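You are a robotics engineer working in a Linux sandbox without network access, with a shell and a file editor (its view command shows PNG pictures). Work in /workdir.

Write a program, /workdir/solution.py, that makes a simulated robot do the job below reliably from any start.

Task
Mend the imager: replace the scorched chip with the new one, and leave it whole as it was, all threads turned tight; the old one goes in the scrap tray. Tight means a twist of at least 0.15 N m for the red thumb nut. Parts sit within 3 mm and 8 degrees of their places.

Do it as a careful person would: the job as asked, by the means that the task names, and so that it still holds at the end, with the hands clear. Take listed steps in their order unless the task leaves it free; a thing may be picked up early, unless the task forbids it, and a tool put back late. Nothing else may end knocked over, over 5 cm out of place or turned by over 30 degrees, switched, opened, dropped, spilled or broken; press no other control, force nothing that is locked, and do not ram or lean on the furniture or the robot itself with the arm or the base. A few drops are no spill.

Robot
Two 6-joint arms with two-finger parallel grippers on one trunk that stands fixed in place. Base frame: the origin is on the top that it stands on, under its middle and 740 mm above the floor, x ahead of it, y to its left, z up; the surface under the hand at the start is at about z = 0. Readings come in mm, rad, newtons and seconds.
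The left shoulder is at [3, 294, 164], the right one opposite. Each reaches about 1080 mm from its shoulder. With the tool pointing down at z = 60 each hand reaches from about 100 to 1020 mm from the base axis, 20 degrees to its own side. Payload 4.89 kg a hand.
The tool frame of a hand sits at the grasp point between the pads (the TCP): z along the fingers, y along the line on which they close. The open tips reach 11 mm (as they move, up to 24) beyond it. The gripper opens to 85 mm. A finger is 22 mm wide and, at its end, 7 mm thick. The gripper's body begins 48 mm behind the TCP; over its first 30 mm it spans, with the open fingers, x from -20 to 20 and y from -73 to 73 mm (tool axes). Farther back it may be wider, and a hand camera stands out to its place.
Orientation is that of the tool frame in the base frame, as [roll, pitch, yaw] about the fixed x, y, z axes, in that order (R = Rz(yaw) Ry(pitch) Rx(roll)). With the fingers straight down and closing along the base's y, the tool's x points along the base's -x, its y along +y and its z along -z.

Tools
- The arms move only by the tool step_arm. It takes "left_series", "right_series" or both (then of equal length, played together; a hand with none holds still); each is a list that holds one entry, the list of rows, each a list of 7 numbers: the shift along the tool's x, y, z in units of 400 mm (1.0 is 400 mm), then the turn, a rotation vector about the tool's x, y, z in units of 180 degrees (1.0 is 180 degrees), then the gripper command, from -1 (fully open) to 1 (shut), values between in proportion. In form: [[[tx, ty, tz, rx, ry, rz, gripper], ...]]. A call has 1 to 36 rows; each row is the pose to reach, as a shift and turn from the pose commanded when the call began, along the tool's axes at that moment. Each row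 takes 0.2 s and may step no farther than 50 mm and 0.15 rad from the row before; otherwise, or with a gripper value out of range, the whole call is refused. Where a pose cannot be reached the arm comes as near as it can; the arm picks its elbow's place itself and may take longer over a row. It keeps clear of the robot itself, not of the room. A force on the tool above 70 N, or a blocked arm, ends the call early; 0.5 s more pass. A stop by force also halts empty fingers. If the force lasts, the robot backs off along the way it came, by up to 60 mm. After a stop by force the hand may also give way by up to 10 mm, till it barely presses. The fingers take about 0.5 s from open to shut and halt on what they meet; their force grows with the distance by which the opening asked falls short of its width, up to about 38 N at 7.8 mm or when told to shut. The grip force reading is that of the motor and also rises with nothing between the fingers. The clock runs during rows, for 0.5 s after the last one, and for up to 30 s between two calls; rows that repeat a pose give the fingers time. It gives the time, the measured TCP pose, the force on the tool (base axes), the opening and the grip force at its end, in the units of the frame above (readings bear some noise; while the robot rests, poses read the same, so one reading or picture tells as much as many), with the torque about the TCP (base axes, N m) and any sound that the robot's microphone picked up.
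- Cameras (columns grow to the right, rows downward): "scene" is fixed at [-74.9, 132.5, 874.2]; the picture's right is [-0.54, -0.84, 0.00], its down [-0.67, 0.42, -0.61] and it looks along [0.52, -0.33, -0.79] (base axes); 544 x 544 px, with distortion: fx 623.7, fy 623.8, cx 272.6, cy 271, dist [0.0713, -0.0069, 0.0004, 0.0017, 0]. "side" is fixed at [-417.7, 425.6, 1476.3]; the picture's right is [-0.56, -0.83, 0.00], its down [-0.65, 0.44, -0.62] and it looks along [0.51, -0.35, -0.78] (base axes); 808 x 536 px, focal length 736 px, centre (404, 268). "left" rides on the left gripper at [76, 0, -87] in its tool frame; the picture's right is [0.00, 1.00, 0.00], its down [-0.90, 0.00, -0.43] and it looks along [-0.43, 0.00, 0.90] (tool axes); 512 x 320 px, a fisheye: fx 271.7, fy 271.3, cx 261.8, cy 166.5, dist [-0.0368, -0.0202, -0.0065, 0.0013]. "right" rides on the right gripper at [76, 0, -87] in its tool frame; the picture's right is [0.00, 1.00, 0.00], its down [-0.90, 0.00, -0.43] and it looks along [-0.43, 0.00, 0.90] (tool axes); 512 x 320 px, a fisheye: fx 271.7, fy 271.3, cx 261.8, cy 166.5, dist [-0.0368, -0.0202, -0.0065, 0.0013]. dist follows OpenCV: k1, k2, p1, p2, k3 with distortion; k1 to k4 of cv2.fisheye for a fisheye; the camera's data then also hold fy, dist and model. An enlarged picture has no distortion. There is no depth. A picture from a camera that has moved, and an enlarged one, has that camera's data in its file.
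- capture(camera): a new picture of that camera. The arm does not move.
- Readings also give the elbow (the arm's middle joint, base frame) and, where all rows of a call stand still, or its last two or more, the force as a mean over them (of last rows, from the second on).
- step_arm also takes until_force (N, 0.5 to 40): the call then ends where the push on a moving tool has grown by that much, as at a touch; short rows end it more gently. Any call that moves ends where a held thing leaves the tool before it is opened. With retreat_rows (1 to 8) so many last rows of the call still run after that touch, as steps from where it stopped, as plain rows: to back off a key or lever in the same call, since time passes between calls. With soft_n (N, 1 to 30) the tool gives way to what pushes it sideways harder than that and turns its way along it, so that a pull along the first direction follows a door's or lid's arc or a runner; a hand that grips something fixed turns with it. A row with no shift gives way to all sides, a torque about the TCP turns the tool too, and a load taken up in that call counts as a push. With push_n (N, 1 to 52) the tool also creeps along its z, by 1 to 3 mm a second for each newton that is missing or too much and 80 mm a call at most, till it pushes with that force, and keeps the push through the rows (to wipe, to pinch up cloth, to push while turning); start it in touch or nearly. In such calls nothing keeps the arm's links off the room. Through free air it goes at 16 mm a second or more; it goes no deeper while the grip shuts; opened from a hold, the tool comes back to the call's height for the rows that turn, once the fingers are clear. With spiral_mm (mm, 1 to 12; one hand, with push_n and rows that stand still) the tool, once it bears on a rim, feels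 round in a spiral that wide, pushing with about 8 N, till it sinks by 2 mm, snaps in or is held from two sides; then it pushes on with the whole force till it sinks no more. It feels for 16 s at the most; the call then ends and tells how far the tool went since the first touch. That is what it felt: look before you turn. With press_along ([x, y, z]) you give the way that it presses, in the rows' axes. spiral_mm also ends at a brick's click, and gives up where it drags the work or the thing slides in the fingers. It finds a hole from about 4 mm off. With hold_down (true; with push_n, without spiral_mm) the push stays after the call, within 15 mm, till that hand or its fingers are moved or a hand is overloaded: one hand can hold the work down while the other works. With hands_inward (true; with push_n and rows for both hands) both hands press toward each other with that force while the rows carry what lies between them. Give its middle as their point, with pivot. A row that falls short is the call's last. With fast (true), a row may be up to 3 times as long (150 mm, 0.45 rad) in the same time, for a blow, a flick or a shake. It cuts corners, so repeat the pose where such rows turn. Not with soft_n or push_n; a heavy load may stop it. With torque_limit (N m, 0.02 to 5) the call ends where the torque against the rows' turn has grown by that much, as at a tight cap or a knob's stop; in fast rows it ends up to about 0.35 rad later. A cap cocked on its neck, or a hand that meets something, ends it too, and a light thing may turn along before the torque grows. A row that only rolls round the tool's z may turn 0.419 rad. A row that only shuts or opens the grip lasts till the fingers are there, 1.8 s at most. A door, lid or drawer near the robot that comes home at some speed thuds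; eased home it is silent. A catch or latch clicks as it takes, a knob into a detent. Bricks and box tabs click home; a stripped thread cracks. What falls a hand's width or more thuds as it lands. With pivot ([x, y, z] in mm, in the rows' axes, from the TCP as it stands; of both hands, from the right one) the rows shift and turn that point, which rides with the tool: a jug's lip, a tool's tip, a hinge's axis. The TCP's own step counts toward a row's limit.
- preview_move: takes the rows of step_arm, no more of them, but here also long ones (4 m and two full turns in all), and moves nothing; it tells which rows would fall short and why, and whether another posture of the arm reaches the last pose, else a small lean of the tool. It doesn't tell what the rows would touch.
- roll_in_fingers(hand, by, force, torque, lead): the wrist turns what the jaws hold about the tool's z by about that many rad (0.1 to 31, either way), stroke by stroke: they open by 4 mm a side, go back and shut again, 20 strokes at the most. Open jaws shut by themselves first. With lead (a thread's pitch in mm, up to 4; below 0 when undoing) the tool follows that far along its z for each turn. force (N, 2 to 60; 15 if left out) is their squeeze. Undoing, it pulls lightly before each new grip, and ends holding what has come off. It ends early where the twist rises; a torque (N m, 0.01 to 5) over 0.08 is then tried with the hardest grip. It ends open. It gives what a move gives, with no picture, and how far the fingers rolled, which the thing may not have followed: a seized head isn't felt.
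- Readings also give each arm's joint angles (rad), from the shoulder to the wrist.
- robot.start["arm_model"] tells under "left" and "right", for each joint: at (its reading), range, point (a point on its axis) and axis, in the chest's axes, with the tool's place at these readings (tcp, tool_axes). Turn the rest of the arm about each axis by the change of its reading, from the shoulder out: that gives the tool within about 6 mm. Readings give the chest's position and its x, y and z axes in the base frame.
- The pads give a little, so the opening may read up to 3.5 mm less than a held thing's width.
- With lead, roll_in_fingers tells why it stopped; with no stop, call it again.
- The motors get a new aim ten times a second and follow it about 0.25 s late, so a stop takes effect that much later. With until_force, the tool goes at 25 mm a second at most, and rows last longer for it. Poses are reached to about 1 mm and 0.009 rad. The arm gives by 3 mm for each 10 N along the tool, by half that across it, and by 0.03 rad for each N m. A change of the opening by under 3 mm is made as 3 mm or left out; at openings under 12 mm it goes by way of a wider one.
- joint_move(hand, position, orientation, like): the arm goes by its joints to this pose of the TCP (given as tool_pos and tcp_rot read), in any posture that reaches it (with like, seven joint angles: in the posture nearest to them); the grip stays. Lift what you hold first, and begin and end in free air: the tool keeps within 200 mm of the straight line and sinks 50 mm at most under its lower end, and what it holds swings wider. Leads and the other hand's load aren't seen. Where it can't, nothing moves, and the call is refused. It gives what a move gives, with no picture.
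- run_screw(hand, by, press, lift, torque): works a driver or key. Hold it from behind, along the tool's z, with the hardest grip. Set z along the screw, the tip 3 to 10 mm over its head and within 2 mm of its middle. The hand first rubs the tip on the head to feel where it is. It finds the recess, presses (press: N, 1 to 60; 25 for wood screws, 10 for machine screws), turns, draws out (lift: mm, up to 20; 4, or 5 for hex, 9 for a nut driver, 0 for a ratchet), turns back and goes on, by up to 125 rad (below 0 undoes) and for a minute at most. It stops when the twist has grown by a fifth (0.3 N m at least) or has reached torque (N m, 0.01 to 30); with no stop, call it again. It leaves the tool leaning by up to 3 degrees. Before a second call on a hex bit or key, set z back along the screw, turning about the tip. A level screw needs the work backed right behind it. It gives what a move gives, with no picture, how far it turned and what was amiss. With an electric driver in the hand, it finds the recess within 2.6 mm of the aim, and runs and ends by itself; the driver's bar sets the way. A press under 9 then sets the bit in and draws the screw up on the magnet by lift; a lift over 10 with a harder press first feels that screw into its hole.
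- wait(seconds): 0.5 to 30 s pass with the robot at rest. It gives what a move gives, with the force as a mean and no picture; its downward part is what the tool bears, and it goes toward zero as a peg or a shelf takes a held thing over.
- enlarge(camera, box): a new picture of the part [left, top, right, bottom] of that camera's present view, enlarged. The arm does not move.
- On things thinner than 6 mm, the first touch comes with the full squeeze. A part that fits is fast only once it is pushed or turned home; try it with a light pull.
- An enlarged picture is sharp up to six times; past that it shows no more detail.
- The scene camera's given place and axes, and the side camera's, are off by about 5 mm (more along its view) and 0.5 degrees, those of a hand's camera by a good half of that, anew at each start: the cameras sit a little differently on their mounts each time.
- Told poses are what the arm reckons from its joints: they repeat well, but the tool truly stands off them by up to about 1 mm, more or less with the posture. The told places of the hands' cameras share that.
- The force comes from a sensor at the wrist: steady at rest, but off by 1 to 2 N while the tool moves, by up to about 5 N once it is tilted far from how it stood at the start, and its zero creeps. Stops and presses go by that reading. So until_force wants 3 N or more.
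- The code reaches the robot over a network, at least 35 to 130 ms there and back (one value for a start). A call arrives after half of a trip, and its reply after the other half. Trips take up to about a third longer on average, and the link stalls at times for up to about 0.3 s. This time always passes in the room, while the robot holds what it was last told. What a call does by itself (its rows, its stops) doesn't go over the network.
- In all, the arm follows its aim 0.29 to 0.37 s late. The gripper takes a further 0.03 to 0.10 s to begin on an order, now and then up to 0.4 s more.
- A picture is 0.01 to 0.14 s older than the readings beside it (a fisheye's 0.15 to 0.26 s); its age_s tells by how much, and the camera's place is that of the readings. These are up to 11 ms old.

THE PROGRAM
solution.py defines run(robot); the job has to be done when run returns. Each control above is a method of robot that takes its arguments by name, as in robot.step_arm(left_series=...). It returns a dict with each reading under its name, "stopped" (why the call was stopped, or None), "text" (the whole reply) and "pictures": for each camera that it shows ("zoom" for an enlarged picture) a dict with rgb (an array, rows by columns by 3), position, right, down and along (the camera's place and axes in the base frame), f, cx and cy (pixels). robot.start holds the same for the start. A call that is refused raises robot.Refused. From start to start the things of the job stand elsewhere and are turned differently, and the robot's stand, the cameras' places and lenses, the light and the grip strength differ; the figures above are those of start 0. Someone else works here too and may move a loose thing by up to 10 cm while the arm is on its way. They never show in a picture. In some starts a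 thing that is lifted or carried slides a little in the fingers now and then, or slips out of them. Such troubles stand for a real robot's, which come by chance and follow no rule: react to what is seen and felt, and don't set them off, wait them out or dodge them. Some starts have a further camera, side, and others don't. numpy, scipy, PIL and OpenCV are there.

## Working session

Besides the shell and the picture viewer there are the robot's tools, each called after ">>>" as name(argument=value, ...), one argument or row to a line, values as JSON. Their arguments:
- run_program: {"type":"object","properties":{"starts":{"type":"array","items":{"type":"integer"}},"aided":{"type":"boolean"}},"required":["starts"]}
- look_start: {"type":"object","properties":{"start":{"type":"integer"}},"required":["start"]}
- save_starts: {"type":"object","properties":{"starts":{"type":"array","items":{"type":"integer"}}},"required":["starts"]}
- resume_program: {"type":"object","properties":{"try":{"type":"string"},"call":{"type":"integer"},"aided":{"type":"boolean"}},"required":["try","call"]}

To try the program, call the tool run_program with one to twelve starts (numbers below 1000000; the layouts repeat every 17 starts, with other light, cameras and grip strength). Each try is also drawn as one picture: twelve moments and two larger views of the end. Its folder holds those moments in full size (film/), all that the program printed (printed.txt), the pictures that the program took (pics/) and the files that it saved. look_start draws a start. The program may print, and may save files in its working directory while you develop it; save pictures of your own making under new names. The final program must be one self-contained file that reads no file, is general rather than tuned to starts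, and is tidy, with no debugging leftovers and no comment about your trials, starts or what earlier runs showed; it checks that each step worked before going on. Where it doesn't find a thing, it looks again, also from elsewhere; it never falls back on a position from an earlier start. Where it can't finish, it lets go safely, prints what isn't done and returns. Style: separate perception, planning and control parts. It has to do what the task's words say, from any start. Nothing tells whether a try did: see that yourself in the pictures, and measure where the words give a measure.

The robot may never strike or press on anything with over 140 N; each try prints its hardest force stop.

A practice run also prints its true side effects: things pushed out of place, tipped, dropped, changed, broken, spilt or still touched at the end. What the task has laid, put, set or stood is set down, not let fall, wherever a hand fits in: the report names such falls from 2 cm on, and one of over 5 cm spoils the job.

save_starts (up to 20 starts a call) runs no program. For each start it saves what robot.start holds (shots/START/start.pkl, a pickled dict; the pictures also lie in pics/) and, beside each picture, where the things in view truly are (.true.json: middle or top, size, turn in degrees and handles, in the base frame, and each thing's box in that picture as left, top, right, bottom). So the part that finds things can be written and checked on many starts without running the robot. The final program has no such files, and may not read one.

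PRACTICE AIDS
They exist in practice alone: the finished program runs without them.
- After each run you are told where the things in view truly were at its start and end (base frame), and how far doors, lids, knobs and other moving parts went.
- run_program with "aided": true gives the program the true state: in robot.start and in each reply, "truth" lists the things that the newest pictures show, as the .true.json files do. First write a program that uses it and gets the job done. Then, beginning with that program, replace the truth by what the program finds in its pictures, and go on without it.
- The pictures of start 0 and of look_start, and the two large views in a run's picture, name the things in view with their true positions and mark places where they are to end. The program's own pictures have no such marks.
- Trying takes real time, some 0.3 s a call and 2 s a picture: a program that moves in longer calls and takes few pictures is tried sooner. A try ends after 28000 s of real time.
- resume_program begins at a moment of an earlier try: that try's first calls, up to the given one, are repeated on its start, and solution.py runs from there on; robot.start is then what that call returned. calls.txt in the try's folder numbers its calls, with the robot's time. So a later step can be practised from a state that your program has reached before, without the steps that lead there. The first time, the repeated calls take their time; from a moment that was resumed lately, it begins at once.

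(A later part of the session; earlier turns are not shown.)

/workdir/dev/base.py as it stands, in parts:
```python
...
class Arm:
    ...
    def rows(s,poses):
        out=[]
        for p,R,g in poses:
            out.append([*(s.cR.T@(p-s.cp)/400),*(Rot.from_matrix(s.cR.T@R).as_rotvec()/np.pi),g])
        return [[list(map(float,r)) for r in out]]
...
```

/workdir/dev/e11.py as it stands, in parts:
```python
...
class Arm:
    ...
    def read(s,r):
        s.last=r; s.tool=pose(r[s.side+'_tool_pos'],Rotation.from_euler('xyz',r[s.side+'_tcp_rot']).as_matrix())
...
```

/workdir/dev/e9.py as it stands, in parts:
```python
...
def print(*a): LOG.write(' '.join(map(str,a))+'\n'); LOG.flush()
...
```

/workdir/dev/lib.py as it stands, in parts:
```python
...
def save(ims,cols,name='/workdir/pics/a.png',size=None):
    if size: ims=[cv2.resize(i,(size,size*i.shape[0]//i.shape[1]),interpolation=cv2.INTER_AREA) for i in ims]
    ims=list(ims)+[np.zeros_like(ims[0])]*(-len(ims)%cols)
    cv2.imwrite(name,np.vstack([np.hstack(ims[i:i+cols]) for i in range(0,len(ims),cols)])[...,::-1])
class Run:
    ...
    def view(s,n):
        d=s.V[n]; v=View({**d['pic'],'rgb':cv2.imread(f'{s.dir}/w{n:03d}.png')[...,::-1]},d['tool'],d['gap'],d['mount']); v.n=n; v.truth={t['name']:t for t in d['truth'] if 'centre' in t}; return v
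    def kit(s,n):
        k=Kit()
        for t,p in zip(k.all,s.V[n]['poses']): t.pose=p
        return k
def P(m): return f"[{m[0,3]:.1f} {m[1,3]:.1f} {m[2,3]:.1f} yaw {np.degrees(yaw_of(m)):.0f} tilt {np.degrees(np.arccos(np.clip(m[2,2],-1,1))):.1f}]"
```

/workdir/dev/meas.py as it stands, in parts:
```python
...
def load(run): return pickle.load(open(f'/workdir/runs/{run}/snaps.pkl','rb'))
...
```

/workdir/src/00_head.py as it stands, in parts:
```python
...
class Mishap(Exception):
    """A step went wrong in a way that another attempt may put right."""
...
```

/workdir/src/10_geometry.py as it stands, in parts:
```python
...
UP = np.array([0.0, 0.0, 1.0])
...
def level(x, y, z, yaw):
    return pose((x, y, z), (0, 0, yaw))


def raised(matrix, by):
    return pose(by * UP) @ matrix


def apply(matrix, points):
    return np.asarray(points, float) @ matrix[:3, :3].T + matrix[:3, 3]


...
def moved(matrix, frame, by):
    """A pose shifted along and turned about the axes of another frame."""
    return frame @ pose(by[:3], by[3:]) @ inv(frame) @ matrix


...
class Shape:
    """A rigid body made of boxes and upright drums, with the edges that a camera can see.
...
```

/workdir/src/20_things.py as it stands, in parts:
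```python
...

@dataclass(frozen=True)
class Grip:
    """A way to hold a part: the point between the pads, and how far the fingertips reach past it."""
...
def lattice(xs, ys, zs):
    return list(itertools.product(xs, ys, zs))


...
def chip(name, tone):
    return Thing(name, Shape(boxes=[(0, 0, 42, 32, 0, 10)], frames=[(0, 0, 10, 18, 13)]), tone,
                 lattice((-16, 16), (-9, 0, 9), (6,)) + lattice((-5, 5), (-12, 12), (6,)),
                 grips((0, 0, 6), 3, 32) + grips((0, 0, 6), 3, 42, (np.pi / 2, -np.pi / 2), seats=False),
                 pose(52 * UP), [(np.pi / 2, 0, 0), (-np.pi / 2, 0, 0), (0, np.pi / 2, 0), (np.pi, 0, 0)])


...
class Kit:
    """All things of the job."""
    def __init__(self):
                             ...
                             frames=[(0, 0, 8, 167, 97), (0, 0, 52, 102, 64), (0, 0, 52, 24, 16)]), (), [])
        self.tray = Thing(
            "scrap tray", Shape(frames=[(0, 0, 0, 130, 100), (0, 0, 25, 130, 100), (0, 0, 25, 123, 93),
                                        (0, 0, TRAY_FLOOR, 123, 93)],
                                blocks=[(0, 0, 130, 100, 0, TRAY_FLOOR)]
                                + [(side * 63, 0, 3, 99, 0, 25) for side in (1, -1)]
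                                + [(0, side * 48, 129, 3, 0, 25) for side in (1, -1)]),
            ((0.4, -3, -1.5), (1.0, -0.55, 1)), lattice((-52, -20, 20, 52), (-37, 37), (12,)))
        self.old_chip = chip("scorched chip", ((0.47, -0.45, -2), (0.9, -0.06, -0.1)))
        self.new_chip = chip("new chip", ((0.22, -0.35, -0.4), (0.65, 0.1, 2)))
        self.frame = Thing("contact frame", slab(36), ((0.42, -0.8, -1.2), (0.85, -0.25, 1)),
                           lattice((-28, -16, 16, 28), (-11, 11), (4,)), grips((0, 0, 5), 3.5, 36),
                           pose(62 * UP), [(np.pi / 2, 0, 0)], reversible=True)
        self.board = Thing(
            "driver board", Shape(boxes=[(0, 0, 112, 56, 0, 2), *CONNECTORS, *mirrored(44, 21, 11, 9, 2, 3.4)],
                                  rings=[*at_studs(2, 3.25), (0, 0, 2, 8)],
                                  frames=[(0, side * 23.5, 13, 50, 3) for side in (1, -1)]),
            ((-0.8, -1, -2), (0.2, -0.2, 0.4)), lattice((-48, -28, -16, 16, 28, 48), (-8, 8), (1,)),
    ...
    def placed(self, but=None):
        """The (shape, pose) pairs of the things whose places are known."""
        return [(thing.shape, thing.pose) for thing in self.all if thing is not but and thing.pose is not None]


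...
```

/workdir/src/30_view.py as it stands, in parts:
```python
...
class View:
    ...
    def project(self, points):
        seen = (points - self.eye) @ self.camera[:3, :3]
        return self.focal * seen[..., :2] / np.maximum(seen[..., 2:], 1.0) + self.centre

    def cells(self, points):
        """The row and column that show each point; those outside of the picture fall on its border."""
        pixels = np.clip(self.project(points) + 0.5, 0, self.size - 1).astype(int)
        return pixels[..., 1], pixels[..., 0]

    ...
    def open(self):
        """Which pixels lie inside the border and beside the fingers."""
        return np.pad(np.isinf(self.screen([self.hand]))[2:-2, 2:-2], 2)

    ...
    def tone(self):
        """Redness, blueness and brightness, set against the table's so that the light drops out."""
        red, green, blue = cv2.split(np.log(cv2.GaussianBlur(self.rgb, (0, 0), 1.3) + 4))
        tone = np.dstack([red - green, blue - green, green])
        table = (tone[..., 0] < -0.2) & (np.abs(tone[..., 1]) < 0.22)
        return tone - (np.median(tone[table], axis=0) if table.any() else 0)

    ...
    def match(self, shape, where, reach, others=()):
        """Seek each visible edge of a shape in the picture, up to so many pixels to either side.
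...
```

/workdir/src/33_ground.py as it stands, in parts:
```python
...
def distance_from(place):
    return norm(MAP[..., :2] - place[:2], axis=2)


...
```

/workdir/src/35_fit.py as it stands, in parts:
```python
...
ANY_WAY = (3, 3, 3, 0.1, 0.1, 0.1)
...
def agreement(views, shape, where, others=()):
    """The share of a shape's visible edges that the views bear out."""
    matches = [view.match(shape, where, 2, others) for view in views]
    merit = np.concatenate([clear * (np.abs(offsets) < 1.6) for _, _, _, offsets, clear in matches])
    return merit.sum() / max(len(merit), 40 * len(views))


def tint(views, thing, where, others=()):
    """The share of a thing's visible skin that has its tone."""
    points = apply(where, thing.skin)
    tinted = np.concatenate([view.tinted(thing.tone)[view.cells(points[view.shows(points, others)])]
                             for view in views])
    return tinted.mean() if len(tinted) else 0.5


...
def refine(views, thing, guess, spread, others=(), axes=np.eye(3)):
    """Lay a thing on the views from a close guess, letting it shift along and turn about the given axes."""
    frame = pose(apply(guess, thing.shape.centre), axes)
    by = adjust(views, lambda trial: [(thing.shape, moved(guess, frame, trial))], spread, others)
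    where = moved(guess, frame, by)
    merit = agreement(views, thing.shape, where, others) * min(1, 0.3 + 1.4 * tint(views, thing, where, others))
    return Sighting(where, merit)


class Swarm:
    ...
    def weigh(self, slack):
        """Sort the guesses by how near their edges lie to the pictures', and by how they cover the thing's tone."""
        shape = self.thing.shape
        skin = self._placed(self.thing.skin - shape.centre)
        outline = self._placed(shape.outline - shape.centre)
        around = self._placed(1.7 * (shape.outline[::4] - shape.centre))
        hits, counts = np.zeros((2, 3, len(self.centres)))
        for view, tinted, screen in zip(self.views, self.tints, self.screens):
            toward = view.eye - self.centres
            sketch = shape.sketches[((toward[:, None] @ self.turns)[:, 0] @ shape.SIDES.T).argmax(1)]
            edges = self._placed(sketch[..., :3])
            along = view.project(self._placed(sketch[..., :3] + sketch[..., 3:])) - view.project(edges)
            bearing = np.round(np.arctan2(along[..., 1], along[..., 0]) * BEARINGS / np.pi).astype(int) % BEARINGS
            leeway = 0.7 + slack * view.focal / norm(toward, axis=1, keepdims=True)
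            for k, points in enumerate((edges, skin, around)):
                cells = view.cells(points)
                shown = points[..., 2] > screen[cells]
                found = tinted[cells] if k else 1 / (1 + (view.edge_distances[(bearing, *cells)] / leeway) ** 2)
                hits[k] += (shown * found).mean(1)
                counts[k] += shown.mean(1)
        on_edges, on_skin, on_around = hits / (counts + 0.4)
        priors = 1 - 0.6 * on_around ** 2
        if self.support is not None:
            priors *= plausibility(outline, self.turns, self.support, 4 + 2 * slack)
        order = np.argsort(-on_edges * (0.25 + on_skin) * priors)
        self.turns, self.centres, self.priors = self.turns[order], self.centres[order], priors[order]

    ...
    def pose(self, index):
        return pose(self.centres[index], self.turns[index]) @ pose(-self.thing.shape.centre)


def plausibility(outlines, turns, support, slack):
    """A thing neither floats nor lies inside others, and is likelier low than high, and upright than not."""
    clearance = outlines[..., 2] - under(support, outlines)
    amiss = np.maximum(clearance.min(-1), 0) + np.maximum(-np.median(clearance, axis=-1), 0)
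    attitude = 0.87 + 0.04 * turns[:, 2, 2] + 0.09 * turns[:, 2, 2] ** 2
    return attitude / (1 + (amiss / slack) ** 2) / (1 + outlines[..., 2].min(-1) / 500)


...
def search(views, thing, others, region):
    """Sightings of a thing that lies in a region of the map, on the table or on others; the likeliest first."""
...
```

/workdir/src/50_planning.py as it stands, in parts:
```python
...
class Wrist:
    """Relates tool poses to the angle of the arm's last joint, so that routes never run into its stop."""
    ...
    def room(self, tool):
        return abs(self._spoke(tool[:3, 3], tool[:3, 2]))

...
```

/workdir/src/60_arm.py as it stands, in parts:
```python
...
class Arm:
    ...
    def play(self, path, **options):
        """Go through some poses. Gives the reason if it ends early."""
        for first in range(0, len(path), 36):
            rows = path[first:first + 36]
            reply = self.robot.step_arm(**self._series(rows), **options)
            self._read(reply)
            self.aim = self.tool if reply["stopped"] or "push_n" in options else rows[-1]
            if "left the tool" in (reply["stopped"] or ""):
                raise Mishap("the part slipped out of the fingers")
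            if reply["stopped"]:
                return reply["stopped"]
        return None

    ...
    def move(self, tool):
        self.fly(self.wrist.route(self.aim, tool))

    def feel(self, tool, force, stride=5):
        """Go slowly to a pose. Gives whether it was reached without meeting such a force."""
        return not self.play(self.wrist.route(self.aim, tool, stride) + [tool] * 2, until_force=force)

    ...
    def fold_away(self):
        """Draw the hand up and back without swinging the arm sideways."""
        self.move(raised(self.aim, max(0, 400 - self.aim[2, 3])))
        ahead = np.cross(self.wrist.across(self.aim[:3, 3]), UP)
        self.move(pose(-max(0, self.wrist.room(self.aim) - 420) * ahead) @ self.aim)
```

View /workdir/pics/a.png

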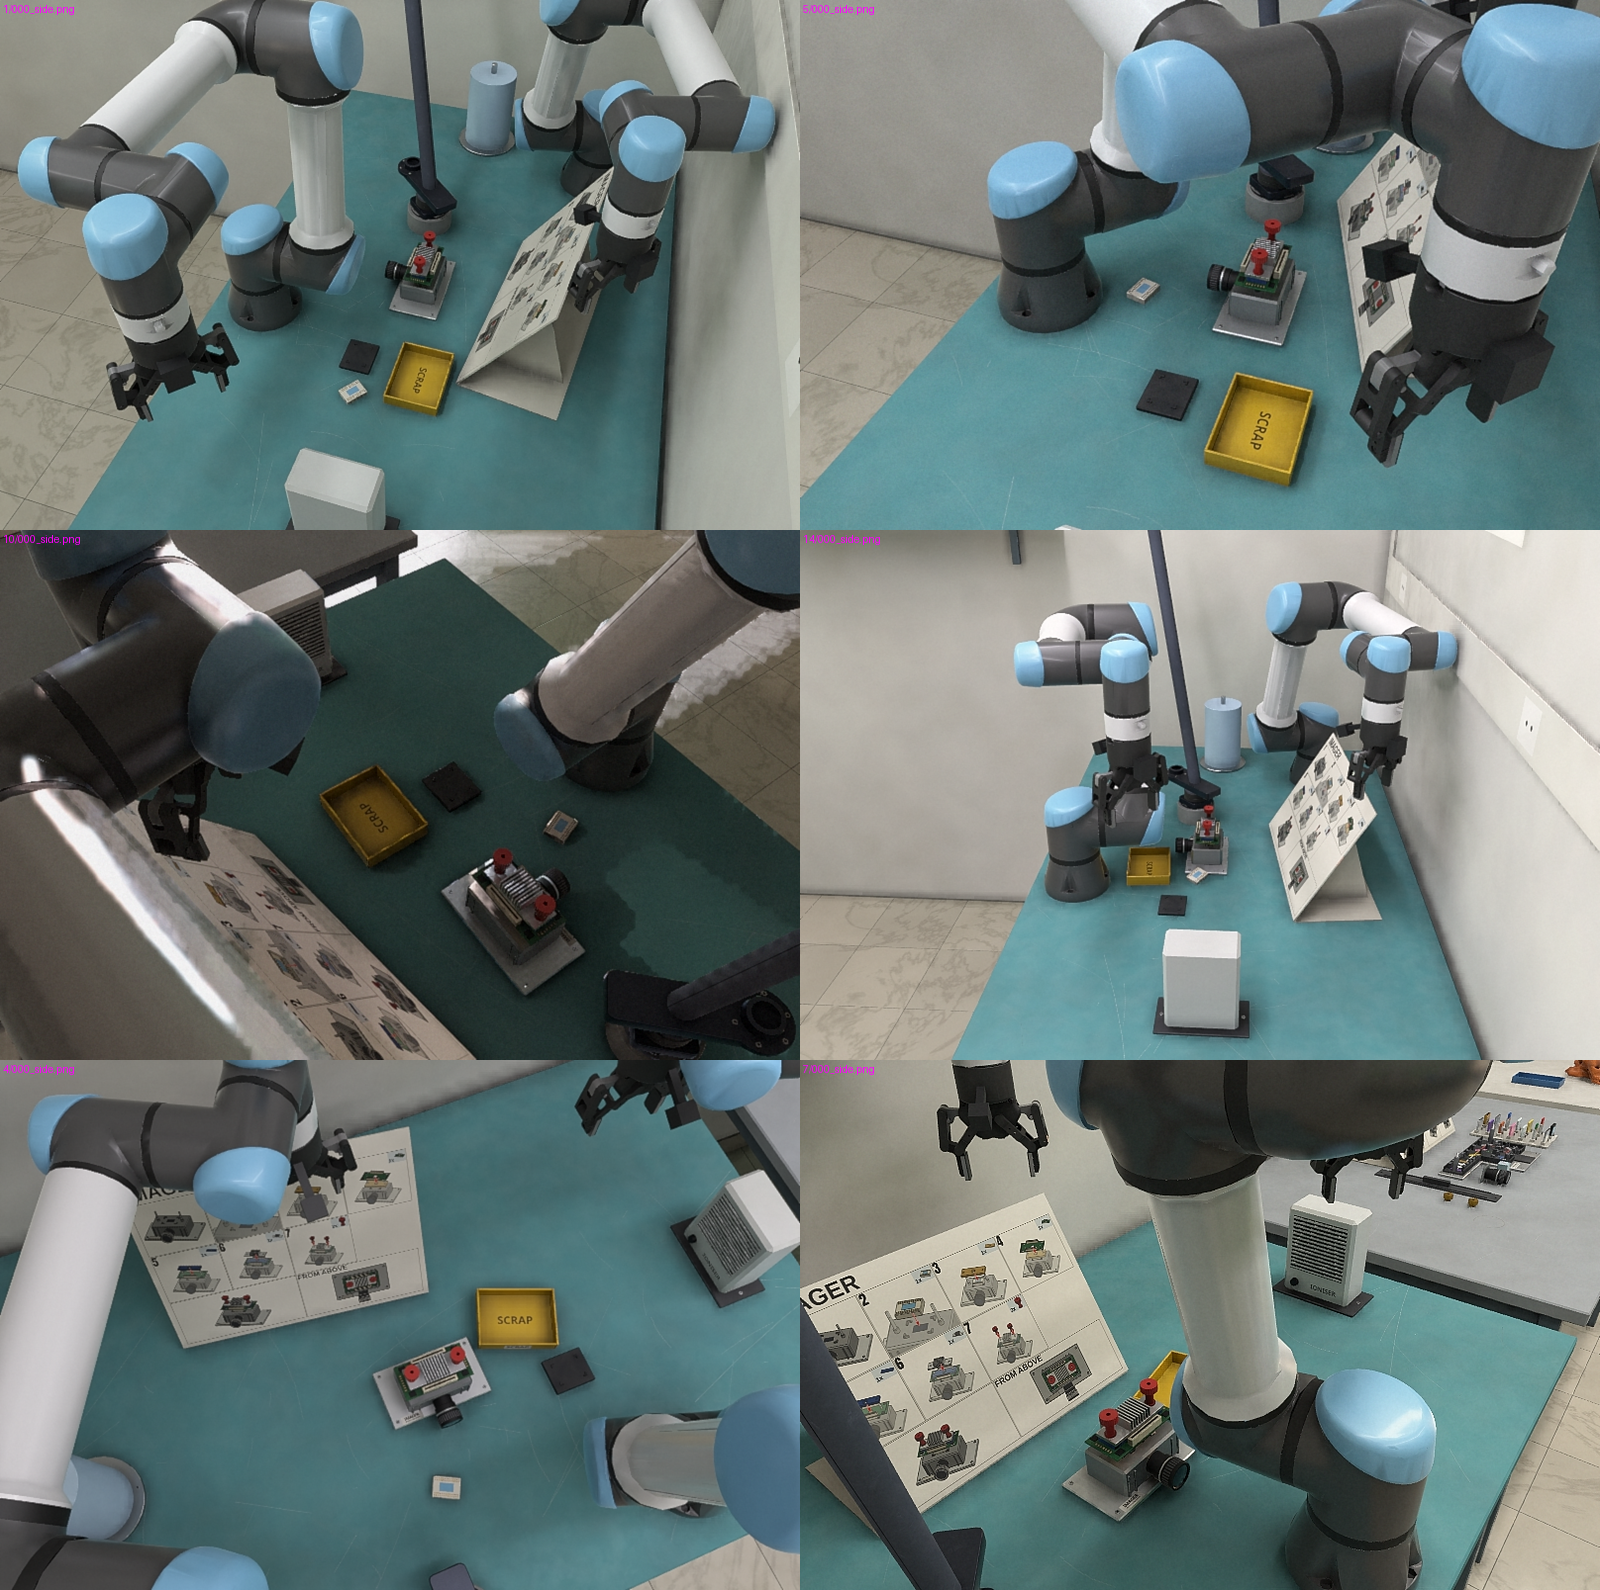

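```bash
cd /workdir && cat > dev/tmp.py <<'EOF'
exec(open('/workdir/dev/lib.py').read())
R=Run('013_start0')
ims=[]
for n,name in ((45,'old_chip'),(46,'old_chip'),(48,'old_chip'),(49,'old_chip'),(9,'new_chip'),(10,'new_chip'),(50,'new_chip'),(51,'new_chip')):
    v=R.view(n); t=v.truth.get('scorched chip' if name=='old_chip' else 'new chip')
    u=v.project(np.array(t['centre'],float)).astype(int)
    print(n,v.rgb.shape,u,t)
    im=np.pad(v.rgb.astype('u1'),((100,100),(100,100),(0,0)))[u[1]:u[1]+200,u[0]:u[0]+200]
    ims.append(cv2.resize(im,None,fx=2,fy=2,interpolation=cv2.INTER_CUBIC))
save(ims,4)
EOF
python3 dev/tmp.py
```

```text
45 (512, 512, 3) [254 269] {'name': 'scorched chip', 'centre': [342.0, -100.0, 57.0], 'size': [42.0, 32.0, 10.0], 'yaw': -90.0, 'tilt': 0, 'foot_top_z': [52.0, 62.0]}
46 (512, 512, 3) [229 268] {'name': 'scorched chip', 'centre': [342.0, -100.0, 57.0], 'size': [42.0, 32.0, 10.0], 'yaw': -90.0, 'tilt': 0, 'foot_top_z': [52.0, 62.0]}
48 (512, 512, 3) [257 264] {'name': 'scorched chip', 'centre': [399.0, -336.0, 9.0], 'size': [42.0, 32.0, 10.0], 'yaw': 180.0, 'tilt': 0, 'foot_top_z': [4.0, 14.0]}
49 (512, 512, 3) [253 263] {'name': 'scorched chip', 'centre': [399.0, -336.0, 9.0], 'size': [42.0, 32.0, 10.0], 'yaw': 180.0, 'tilt': 0, 'foot_top_z': [4.0, 14.0]}
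9 (512, 512, 3) [251 264] {'name': 'new chip', 'centre': [271.0, -152.0, 9.0], 'size': [42.0, 32.0, 10.0], 'yaw': 52.0, 'tilt': 10, 'foot_top_z': [0.0, 19.0]}
10 (512, 512, 3) [257 269] {'name': 'new chip', 'centre': [271.0, -152.0, 9.0], 'size': [42.0, 32.0, 10.0], 'yaw': 52.0, 'tilt': 10, 'foot_top_z': [0.0, 19.0]}
50 (512, 512, 3) [255 262] {'name': 'new chip', 'centre': [271.0, -152.0, 9.0], 'size': [42.0, 32.0, 10.0], 'yaw': 52.0, 'tilt': 10, 'foot_top_z': [0.0, 19.0]}
51 (512, 512, 3) [258 266] {'name': 'new chip', 'centre': [271.0, -152.0, 9.0], 'size': [42.0, 32.0, 10.0], 'yaw': 52.0, 'tilt': 10, 'foot_top_z': [0.0, 19.0]}
```

View /workdir/pics/a.png

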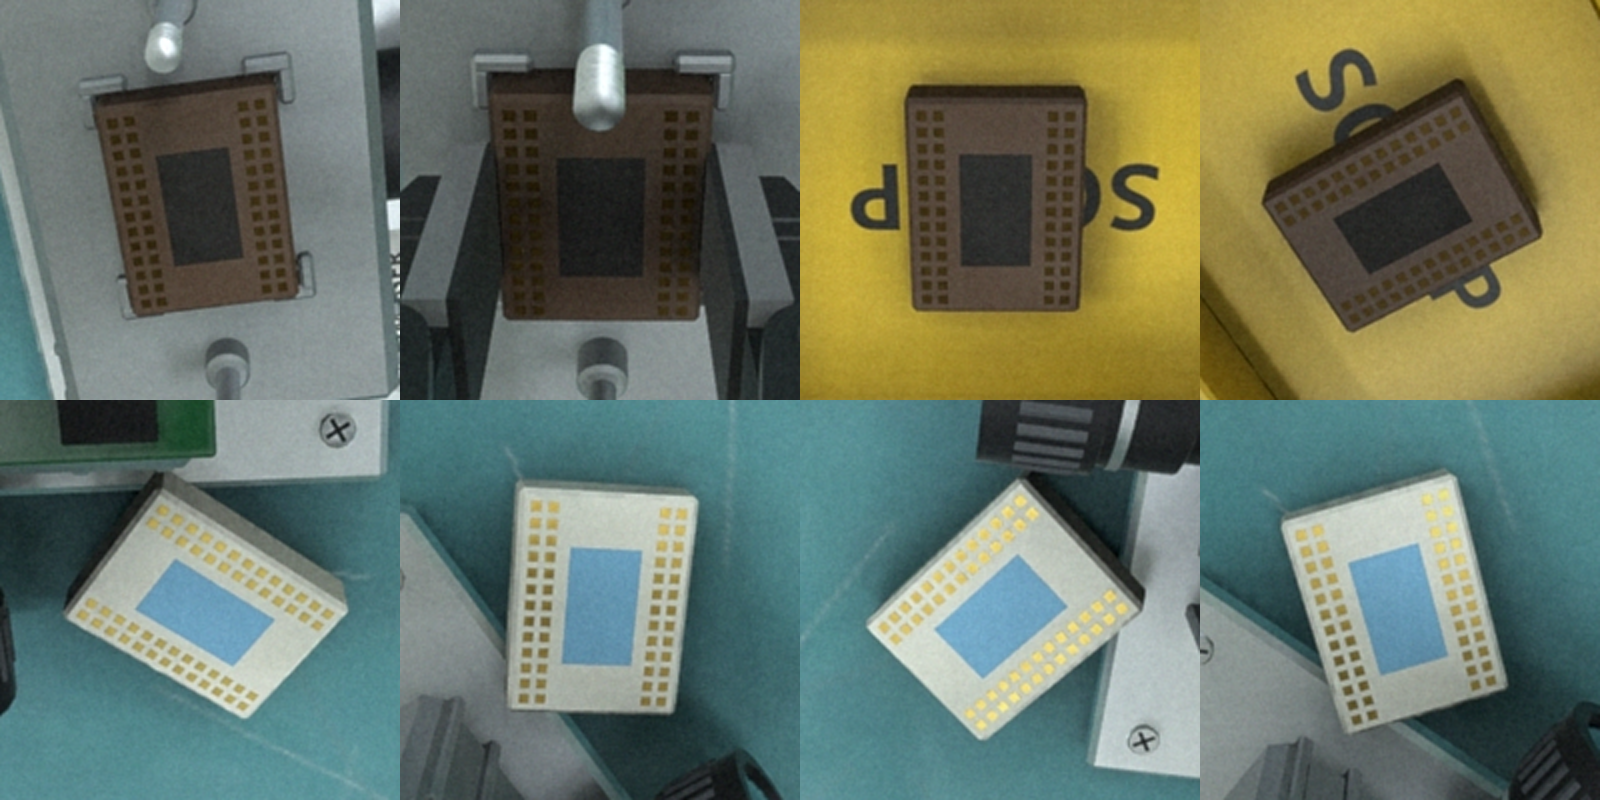

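```bash
cd /workdir && cat > dev/tmp.py <<'EOF'
exec(open('/workdir/dev/lib.py').read())
R=Run('013_start0')
K=Kit()
def mk(L,W,l,w,ch):
    return Shape(boxes=[(0,0,L,W,0,10-ch)],blocks=[(0,0,L-2*ch,W-2*ch,10-ch,10)],frames=[(0,0,10,l,w),(0,0,10,L-2*ch,W-2*ch)]) if ch else Shape(boxes=[(0,0,L,W,0,10)],frames=[(0,0,10,l,w)])
for ns,name in (((48,49),'scorched chip'),((9,10,50,51),'new chip')):
    V=[R.view(n) for n in ns]; t=V[0].truth[name]
    th=K.old_chip if name[0]=='s' else K.new_chip
    g=level(398.5,-337.2,4,np.pi) if name[0]=='s' else None
    if g is None:
        k=R.kit(50); g=search(V[2:],th,k.placed(k.new_chip),distance_from(np.array([271,-152.]))<50)
        print([(P(x.pose),round(x.merit,2)) for x in g]); g=[x.pose for x in g if x.pose[2,2]>0][0]
    for L,W,l,w,ch in [(42,32,18,13,0),(42,32,21,13,0),(42,32,22,13,0),(42,32,22,12.5,0),(42,32,23,13,0),(42,32,22,13.5,0),(42,32,22,13,0.6),(42,32,22,13,1),(41.4,31.4,22,13,0)]:
        th.shape=mk(L,W,l,w,ch)
        s=refine(V,th,g,ANY_WAY)
        print(name,L,W,l,w,ch,P(s.pose),round(s.merit,3),(apply(s.pose,th.shape.centre)-t['centre']).round(1), round(tint(V,th,s.pose),2))
    # window residuals
    th.shape=mk(42,32,22,13,0); s=refine(V,th,g,ANY_WAY)
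    for v in V:
        pts,nr,goal,off,cl=v.match(th.shape,s.pose,4)
        px=v.project(apply(s.pose,pts)); c=v.project(apply(s.pose,(0,0,10.)))
        out=np.sign(((px-c)*nr).sum(1))*off*norm(v.eye-s.pose[:3,3])/v.focal
        wl=(abs(abs(pts[:,0])-11)<.01)&(abs(pts[:,1])<7); ww=(abs(abs(pts[:,1])-6.5)<.01)&(abs(pts[:,0])<11)
        print(v.n,'win',np.median(out[wl]).round(2),np.median(out[ww]).round(2))
        for nm,pp in (('end',lattice((-16,16),(-4,0,4),(10,))),('pads',lattice((-9,0,9),(-11,11),(10,))),('win',lattice((-5,5),(-3,3),(10,)))):
            print('   ',nm,np.median(v.tone[v.cells(apply(s.pose,pp))],0).round(2),end='')
        print()
EOF
python3 dev/tmp.py
```

```text
scorched chip 42 32 18 13 0 [398.5 -337.1 3.9 yaw 180 tilt 1.1] 0.65 [-0.4 -1.2 -0.1] 0.9
scorched chip 42 32 21 13 0 [398.6 -337.0 4.0 yaw 180 tilt 1.4] 0.696 [-0.4 -1.1 -0. ] 0.9
scorched chip 42 32 22 13 0 [398.6 -336.9 4.3 yaw 180 tilt 2.0] 0.726 [-0.4 -1.1  0.3] 0.9
scorched chip 42 32 22 12.5 0 [398.6 -336.9 4.4 yaw 180 tilt 2.1] 0.746 [-0.4 -1.1  0.4] 0.9
scorched chip 42 32 23 13 0 [398.5 -337.2 3.8 yaw 180 tilt 0.6] 0.693 [-0.4 -1.2 -0.2] 0.9
scorched chip 42 32 22 13.5 0 [398.6 -336.5 4.5 yaw 180 tilt 4.5] 0.742 [-0.4 -0.9  0.4] 0.9
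scorched chip 42 32 22 13 0.6 [398.5 -337.2 4.7 yaw 180 tilt 0.3] 0.763 [-0.5 -1.2  0.7] 0.9
scorched chip 42 32 22 13 1 [398.6 -337.4 4.7 yaw 180 tilt 1.5] 0.713 [-0.4 -1.2  0.7] 0.9
scorched chip 41.4 31.4 22 13 0 [398.6 -337.0 4.4 yaw -180 tilt 2.2] 0.854 [-0.5 -1.2  0.4] 0.95
48 win -0.1 0.02
    end [ 0.63 -0.2  -0.71]    pads [ 0.64 -0.31 -0.81]    win [ 0.44 -0.06 -1.13]
49 win -0.0 0.09
    end [ 0.58 -0.15 -0.63]    pads [ 0.62 -0.34 -0.77]    win [ 0.43 -0.08 -1.18]
[('[272.8 -153.2 4.0 yaw -127 tilt 12.4]', np.float64(0.77)), ('[272.7 -153.1 3.9 yaw -127 tilt 11.8]', np.float64(0.76)), ('[270.7 -152.8 13.7 yaw -127 tilt 167.5]', np.float64(0.82)), ('[272.2 -150.8 14.4 yaw -130 tilt 166.5]', np.float64(0.73)), ('[271.9 -153.6 13.9 yaw -127 tilt 170.2]', np.float64(0.46)), ('[306.6 -164.3 15.0 yaw 90 tilt 173.8]', np.float64(0.41)), ('[317.8 -140.5 66.1 yaw 0 tilt 60.4]', np.float64(0.44)), ('[312.2 -170.0 4.7 yaw 0 tilt 4.6]', np.float64(0.33)), ('[307.6 -165.2 6.2 yaw -90 tilt 4.0]', np.float64(0.33)), ('[308.4 -166.0 15.4 yaw 92 tilt 165.3]', np.float64(0.33))]
new chip 42 32 18 13 0 [272.5 -152.9 4.0 yaw -127 tilt 10.6] 0.707 [ 0.6 -0.9 -0.1] 0.92
new chip 42 32 21 13 0 [272.5 -152.9 4.0 yaw -127 tilt 10.6] 0.766 [ 0.6 -0.9 -0.1] 0.92
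new chip 42 32 22 13 0 [272.5 -152.9 4.2 yaw -127 tilt 10.9] 0.792 [ 0.6 -0.9  0.1] 0.92
new chip 42 32 22 12.5 0 [272.5 -152.9 4.1 yaw -127 tilt 10.7] 0.77 [ 0.6 -0.9 -0. ] 0.92
new chip 42 32 23 13 0 [272.5 -152.9 3.9 yaw -127 tilt 10.6] 0.763 [ 0.6 -0.9 -0.1] 0.92
new chip 42 32 22 13.5 0 [272.5 -152.9 4.1 yaw -127 tilt 10.7] 0.791 [ 0.6 -0.9 -0. ] 0.92
new chip 42 32 22 13 0.6 [272.3 -152.9 4.6 yaw -128 tilt 10.4] 0.799 [ 0.4 -0.9  0.5] 1.0
new chip 42 32 22 13 1 [272.2 -152.9 4.9 yaw -128 tilt 9.6] 0.711 [ 0.4 -0.9  0.9] 0.95
new chip 41.4 31.4 22 13 0 [272.4 -152.9 4.5 yaw -127 tilt 11.6] 0.845 [ 0.4 -0.9  0.4] 0.98
9 win 0.07 0.05
    end [ 0.42 -0.09  0.32]    pads [ 0.47 -0.27  0.26]    win [0.09 0.13 0.14]
10 win 0.04 0.06
    end [ 0.44 -0.09  0.32]    pads [ 0.49 -0.23  0.16]    win [0.09 0.13 0.1 ]
50 win 0.06 0.02
    end [ 0.42 -0.09  0.36]    pads [ 0.47 -0.27  0.38]    win [0.08 0.13 0.16]
51 win 0.04 0.02
    end [ 0.44 -0.09  0.33]    pads [ 0.49 -0.25  0.26]    win [0.1  0.13 0.15]
```

```bash
cd /workdir && cat > dev/tmp.py <<'EOF'
import pickle,json,glob,numpy as np
for s in range(17):
    d=pickle.load(open(f'shots/{s}/start.pkl','rb'))
    T={}
    for f in glob.glob(f'shots/{s}/pics/*.true.json')+glob.glob(f'shots/{s}/*.true.json'):
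        j=json.load(open(f))
        for t in (j if isinstance(j,list) else j.get('things',[])):
            T[t['name']]=t
    def c(n): 
        t=[v for k,v in T.items() if n in k]
        return [round(x) for x in t[0].get('centre',t[0].get('top'))[:2]] if t else None
    print(s,'L',np.round(d['left_tool_pos']),'q',np.round(d['left_joint angles'][:2],2),'R',np.round(d['right_tool_pos']),'base',np.round(d['arm_model']['left']['point'][0]),'im',c('imager'),'tray',c('tray'),'chip',c('new chip'),'leaf',c('leaflet'),'scene',np.round(d['pictures']['scene']['position']))
print(T.keys())
EOF
python3 dev/tmp.py; cat runs/014_start0/printed.txt | cut -c1-300 | tail -20
```

```text
0 L [559.  46. 316.] q [0.43 0.28] R [ 424. -447.  335.] base [ 60. 420.   0.] im [643, -51] tray [400, -335] chip [271, -152] leaf [643, -51] scene [-75. 132. 874.]
1 L [561. -22. 308.] q [0.52 0.39] R [ 484. -639.  366.] base [ 60. 420.   0.] im [363, 44] tray [378, -237] chip [344, -358] leaf [363, 44] scene [-257. -196.  837.]
2 L [383. 282. 271.] q [ 0.01 -0.4 ] R [ 454. -552.  331.] base [ 60. 420.   0.] im [306, 77] tray [449, -237] chip [132, -237] leaf [306, 77] scene [-356.  -92.  852.]
3 L [470. -65. 305.] q [0.66 0.31] R [ 653. -282.  304.] base [ 60. 420.   0.] im [360, 95] tray [449, -308] chip [174, -108] leaf [360, 95] scene [ 449. -853.  737.]
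4 L [561.   2. 316.] q [0.49 0.35] R [ 508. -426.  331.] base [ 60. 420.   0.] im [616, 36] tray [388, -273] chip [179, -55] leaf [616, 36] scene [ 672. -534.  877.]
5 L [468. -79. 367.] q [0.68 0.34] R [ 653. -282.  272.] base [ 60. 420.   0.] im [261, 85] tray [414, -272] chip [109, -293] leaf [261, 85] scene [  504. -1135.  1057.]
6 L [384. 282. 272.] q [ 0.01 -0.4 ] R [ 653. -282.  272.] base [ 60. 420.   0.] im [478, 73] tray [449, -237] chip [250, -391] leaf [478, 73] scene [  256. -1041.   682.]
7 L [561. -25. 304.] q [0.52 0.4 ] R [ 425. -523.  294.] base [ 60. 420.   0.] im [377, 33] tray [387, -264] chip [254, -403] leaf [377, 33] scene [ 958. -632. 1090.]
8 L [474. -20. 282.] q [0.59 0.24] R [ 517. -605.  370.] base [ 60. 420.   0.] im [443, 13] tray [414, -272] chip [123, -272] leaf [443, 13] scene [152. 347. 763.]
9 L [473. -49. 332.] q [0.63 0.28] R [ 408. -604.  343.] base [ 60. 420.   0.] im [398, 57] tray [449, -308] chip [222, -331] leaf [398, 57] scene [ 668. -803.  758.]
10 L [473. -35. 294.] q [0.61 0.26] R [ 388. -538.  378.] base [ 60. 420.   0.] im [422, 23] tray [378, -237] chip [114, -267] leaf [422, 23] scene [-267.  -86.  770.]
11 L [473. -33. 383.] q [0.61 0.26] R [ 496. -628.  304.] base [ 60. 420.   0.] im [302, 49] tray [449, -308] chip [411, -457] leaf [302, 49] scene [1075. -572. 1123.]
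12 L [474. -30. 386.] q [0.61 0.26] R [ 434. -529.  324.] base [ 60. 420.   0.] im [305, 86] tray [449, -308] chip [234, -338] leaf [305, 86] scene [ 966. -466. 1147.]
13 L [470. -64. 334.] q [0.66 0.31] R [ 380. -501.  309.] base [ 60. 420.   0.] im [324, 52] tray [449, -308] chip [214, -385] leaf [324, 52] scene [ 762. -990.  933.]
14 L [561. -18. 308.] q [0.52 0.38] R [ 389. -489.  351.] base [ 60. 420.   0.] im [391, 53] tray [124, -258] chip [231, -198] leaf [391, 53] scene [-454. -294.  600.]
15 L [388. -22. 347.] q [0.69 0.1 ] R [ 392. -454.  293.] base [ 60. 420.   0.] im [617, -101] tray [374, -315] chip [224, -259] leaf [617, -101] scene [ -50.  547. 1113.]
16 L [553. -92. 329.] q [0.61 0.51] R [ 387. -451.  383.] base [ 60. 420.   0.] im [329, 14] tray [449, -308] chip [436, -447] leaf [329, 14] scene [1123. -705. 1422.]
dict_keys(['new chip', 'contact frame', 'chip driver board', 'backing plate', 'finned chip cooler', 'red thumb nut', 'scorched chip', 'scrap tray', 'imager leaflet', 'chip carrier'])
[373.6, 129.8, 399.8] [341.8, 62.1, 68.9] 242.1 133.84716
5 None ['clock: 342.2', 'right_wrist_force: [0.2, -0.8, -0.8]', 'right_joint angles: [0.798, 0.307, 0.0, 1.916, 2.229, 1.567, -0.768]', 'right hand out of reach, approached as far as the arm can: row 1 (row 1: the arm would meet the other arm; short by 10.0 mm and 0.0 rad)', "right joints allow a tu
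17 None ['clock: 346.3', 'right_wrist_force: [0.0, -0.6, -0.7]', 'right_mean force: [0.0, -0.71, -0.62]', 'right_joint angles: [0.522, -0.12, 0.0, 2.133, 2.012, 1.564, 0.998]', "right joints allow a turn about the tool's z of: [1.92, -4.014]"] [341.9, -101.2, 176.2]
```

```bash
cd /workdir && python3 - <<'EOF'
import re
def sub(f,a,b,n=1):
    s=open(f).read(); assert s.count(a)>=1,(f,a); open(f,'w').write(s.replace(a,b) if n==0 else s.replace(a,b,n))
sub('src/20_things.py','Shape(boxes=[(0, 0, 42, 32, 0, 10)], frames=[(0, 0, 10, 18, 13)]), tone,\n                 lattice((-16, 16), (-9, 0, 9), (6,)) + lattice((-5, 5), (-12, 12), (6,)),',
 'Shape(boxes=[(0, 0, 41.4, 31.4, 0, 9.7)], frames=[(0, 0, 9.8, 22, 13)]), tone,\n                 lattice((-16.5, 16.5), (-9, 0, 9), (7,)) + lattice((-5, 5), (-12, 12), (7,)),')
sub('src/20_things.py','((0.47, -0.45, -2), (0.9, -0.06, -0.1))','((0.47, -0.5, -2), (0.9, -0.06, -0.1))')
sub('src/20_things.py','((0.22, -0.35, -0.4), (0.65, 0.1, 2))','((0.22, -0.4, -0.4), (0.65, 0.1, 2))')
# attitude goes into the merit
sub('src/35_fit.py','''    merit = agreement(views, thing.shape, where, others) * min(1, 0.3 + 1.4 * tint(views, thing, where, others))
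    return Sighting(where, merit)''','''    toned = min(1, 0.3 + 1.2 * tint(views, thing, where, others))
    upright = attitude(abs(where[2, 2]) if thing.reversible else where[2, 2])
    return Sighting(where, agreement(views, thing.shape, where, others) * toned * upright)''')
sub('src/35_fit.py','''@dataclass
class Sighting:''','''def attitude(uprightness):
    """A thing is likelier upright than not, and likelier level than tilted."""
    return 0.88 + 0.06 * uprightness + 0.06 * uprightness ** 2


@dataclass
class Sighting:''')
sub('src/35_fit.py','''            priors *= plausibility(outline, self.turns, self.support, 4 + 2 * slack)
        order = np.argsort(-on_edges * (0.25 + on_skin) * priors)''','''            priors *= plausibility(outline, self.support, 4 + 2 * slack)
        order = np.argsort(-on_edges * (0.25 + on_skin) * priors * attitude(self.turns[:, 2, 2]))''')
sub('src/35_fit.py','''def plausibility(outlines, turns, support, slack):
    """A thing neither floats nor lies inside others, and is likelier low than high, and upright than not."""''','''def plausibility(outlines, support, slack):
    """A thing neither floats nor lies inside others, and is likelier low than high."""''')
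sub('src/35_fit.py','''    attitude = 0.87 + 0.04 * turns[:, 2, 2] + 0.09 * turns[:, 2, 2] ** 2
    return attitude / (1 + ''','''    return 1 / (1 + ''')
# arm
sub('src/60_arm.py','''            self.aim = self.tool if reply["stopped"] or "push_n" in options else rows[-1]
            if "left the tool" in (reply["stopped"] or ""):
                raise Mishap("the part slipped out of the fingers")
''','''            short = "out of reach" in reply["text"]
            self.aim = self.tool if reply["stopped"] or short or "push_n" in options else rows[-1]
            if short:
                raise Mishap("the arm could not reach a pose")
            if "left the tool" in (reply["stopped"] or ""):
                raise Mishap("the part slipped out of the fingers")
''')
sub('src/60_arm.py','''        """Draw the hand up and back without swinging the arm sideways."""
        self.move(raised(self.aim, max(0, 400 - self.aim[2, 3])))
        ahead = np.cross(self.wrist.across(self.aim[:3, 3]), UP)
        self.move(pose(-max(0, self.wrist.room(self.aim) - 420) * ahead) @ self.aim)
''','''        """Raise the hand, draw it in, and only then swing it aside, so that the arm sweeps little room."""
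        self.rise_to(400)
        base = np.append(self.wrist.base, 0)
        across = self.wrist.across(self.aim[:3, 3])
        ahead = np.cross(across, UP)
        self.move(pose(min(0, 260 - ahead @ (self.aim[:3, 3] - base)) * ahead) @ self.aim)
        self.move(moved(self.aim, pose(base), (0, 0, 0, 0, 0, max(0, -0.15 - np.arctan2(ahead[1], ahead[0])))))
''')
sub('src/60_arm.py','''    def feel(self''','''    def rise_to(self, height):
        self.move(raised(self.aim, max(0, height - self.aim[2, 3])))

    def feel(self''')
EOF
cat > dev/tmp.py <<'EOF'
exec(open('/workdir/dev/lib.py').read())
for s in (0,2,5,15):
    d=pickle.load(open(f'shots/{s}/start.pkl','rb'))
    W=Wrist(d['arm_model']['left']); t=np.array(d['left_tool_pos'])
    a=W.across(t); ah=np.cross(a,UP); print(s,t,W.base,W.offset,np.arctan2(ah[1],ah[0]),d['left_joint angles'][0], ah@(t-np.append(W.base,0)))
    print(np.round(d['arm_model']['left']['point']))
EOF
python3 dev/tmp.py
```

```text
0 [559.3  45.5 315.6] [ 60. 420.] -134.05462000000003 -0.42706358227295693 0.428 609.5737025632385
[[ 60. 420.   0.]
 [  3. 294.   0.]
 [  3. 294.   0.]
 [164. 365. 408.]
 [521. 202. 394.]
 [468.  87. 394.]
 [559.  45. 294.]]
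2 [383.4 282.2 271.2] [ 60. 420.] -133.93419 -0.011923641781492578 0.012 325.02004976469357
[[  60.  420.    0.]
 [  58.  282.    0.]
 [  58.  282.    0.]
 [-104.  415.  392.]
 [ 285.  410.  350.]
 [ 284.  283.  350.]
 [ 384.  282.  249.]]
5 [468.  -79.  367.3] [ 60. 420.] -134.12488000000002 -0.6757769352008247 0.675 630.4565937199686
[[ 60. 420.   0.]
 [-26. 312.   0.]
 [-26. 312.   0.]
 [166. 326. 401.]
 [470.  83. 445.]
 [390. -16. 445.]
 [468. -79. 345.]]
15 [387.8 -22.3 347. ] [ 60. 420.] -134.06465999999998 -0.6870056748584736 0.686 533.9558005482144
[[ 60. 420.   0.]
 [-28. 313.   0.]
 [-28. 313.   0.]
 [ 88. 388. 423.]
 [391. 139. 425.]
 [311.  41. 425.]
 [388. -22. 325.]]
```

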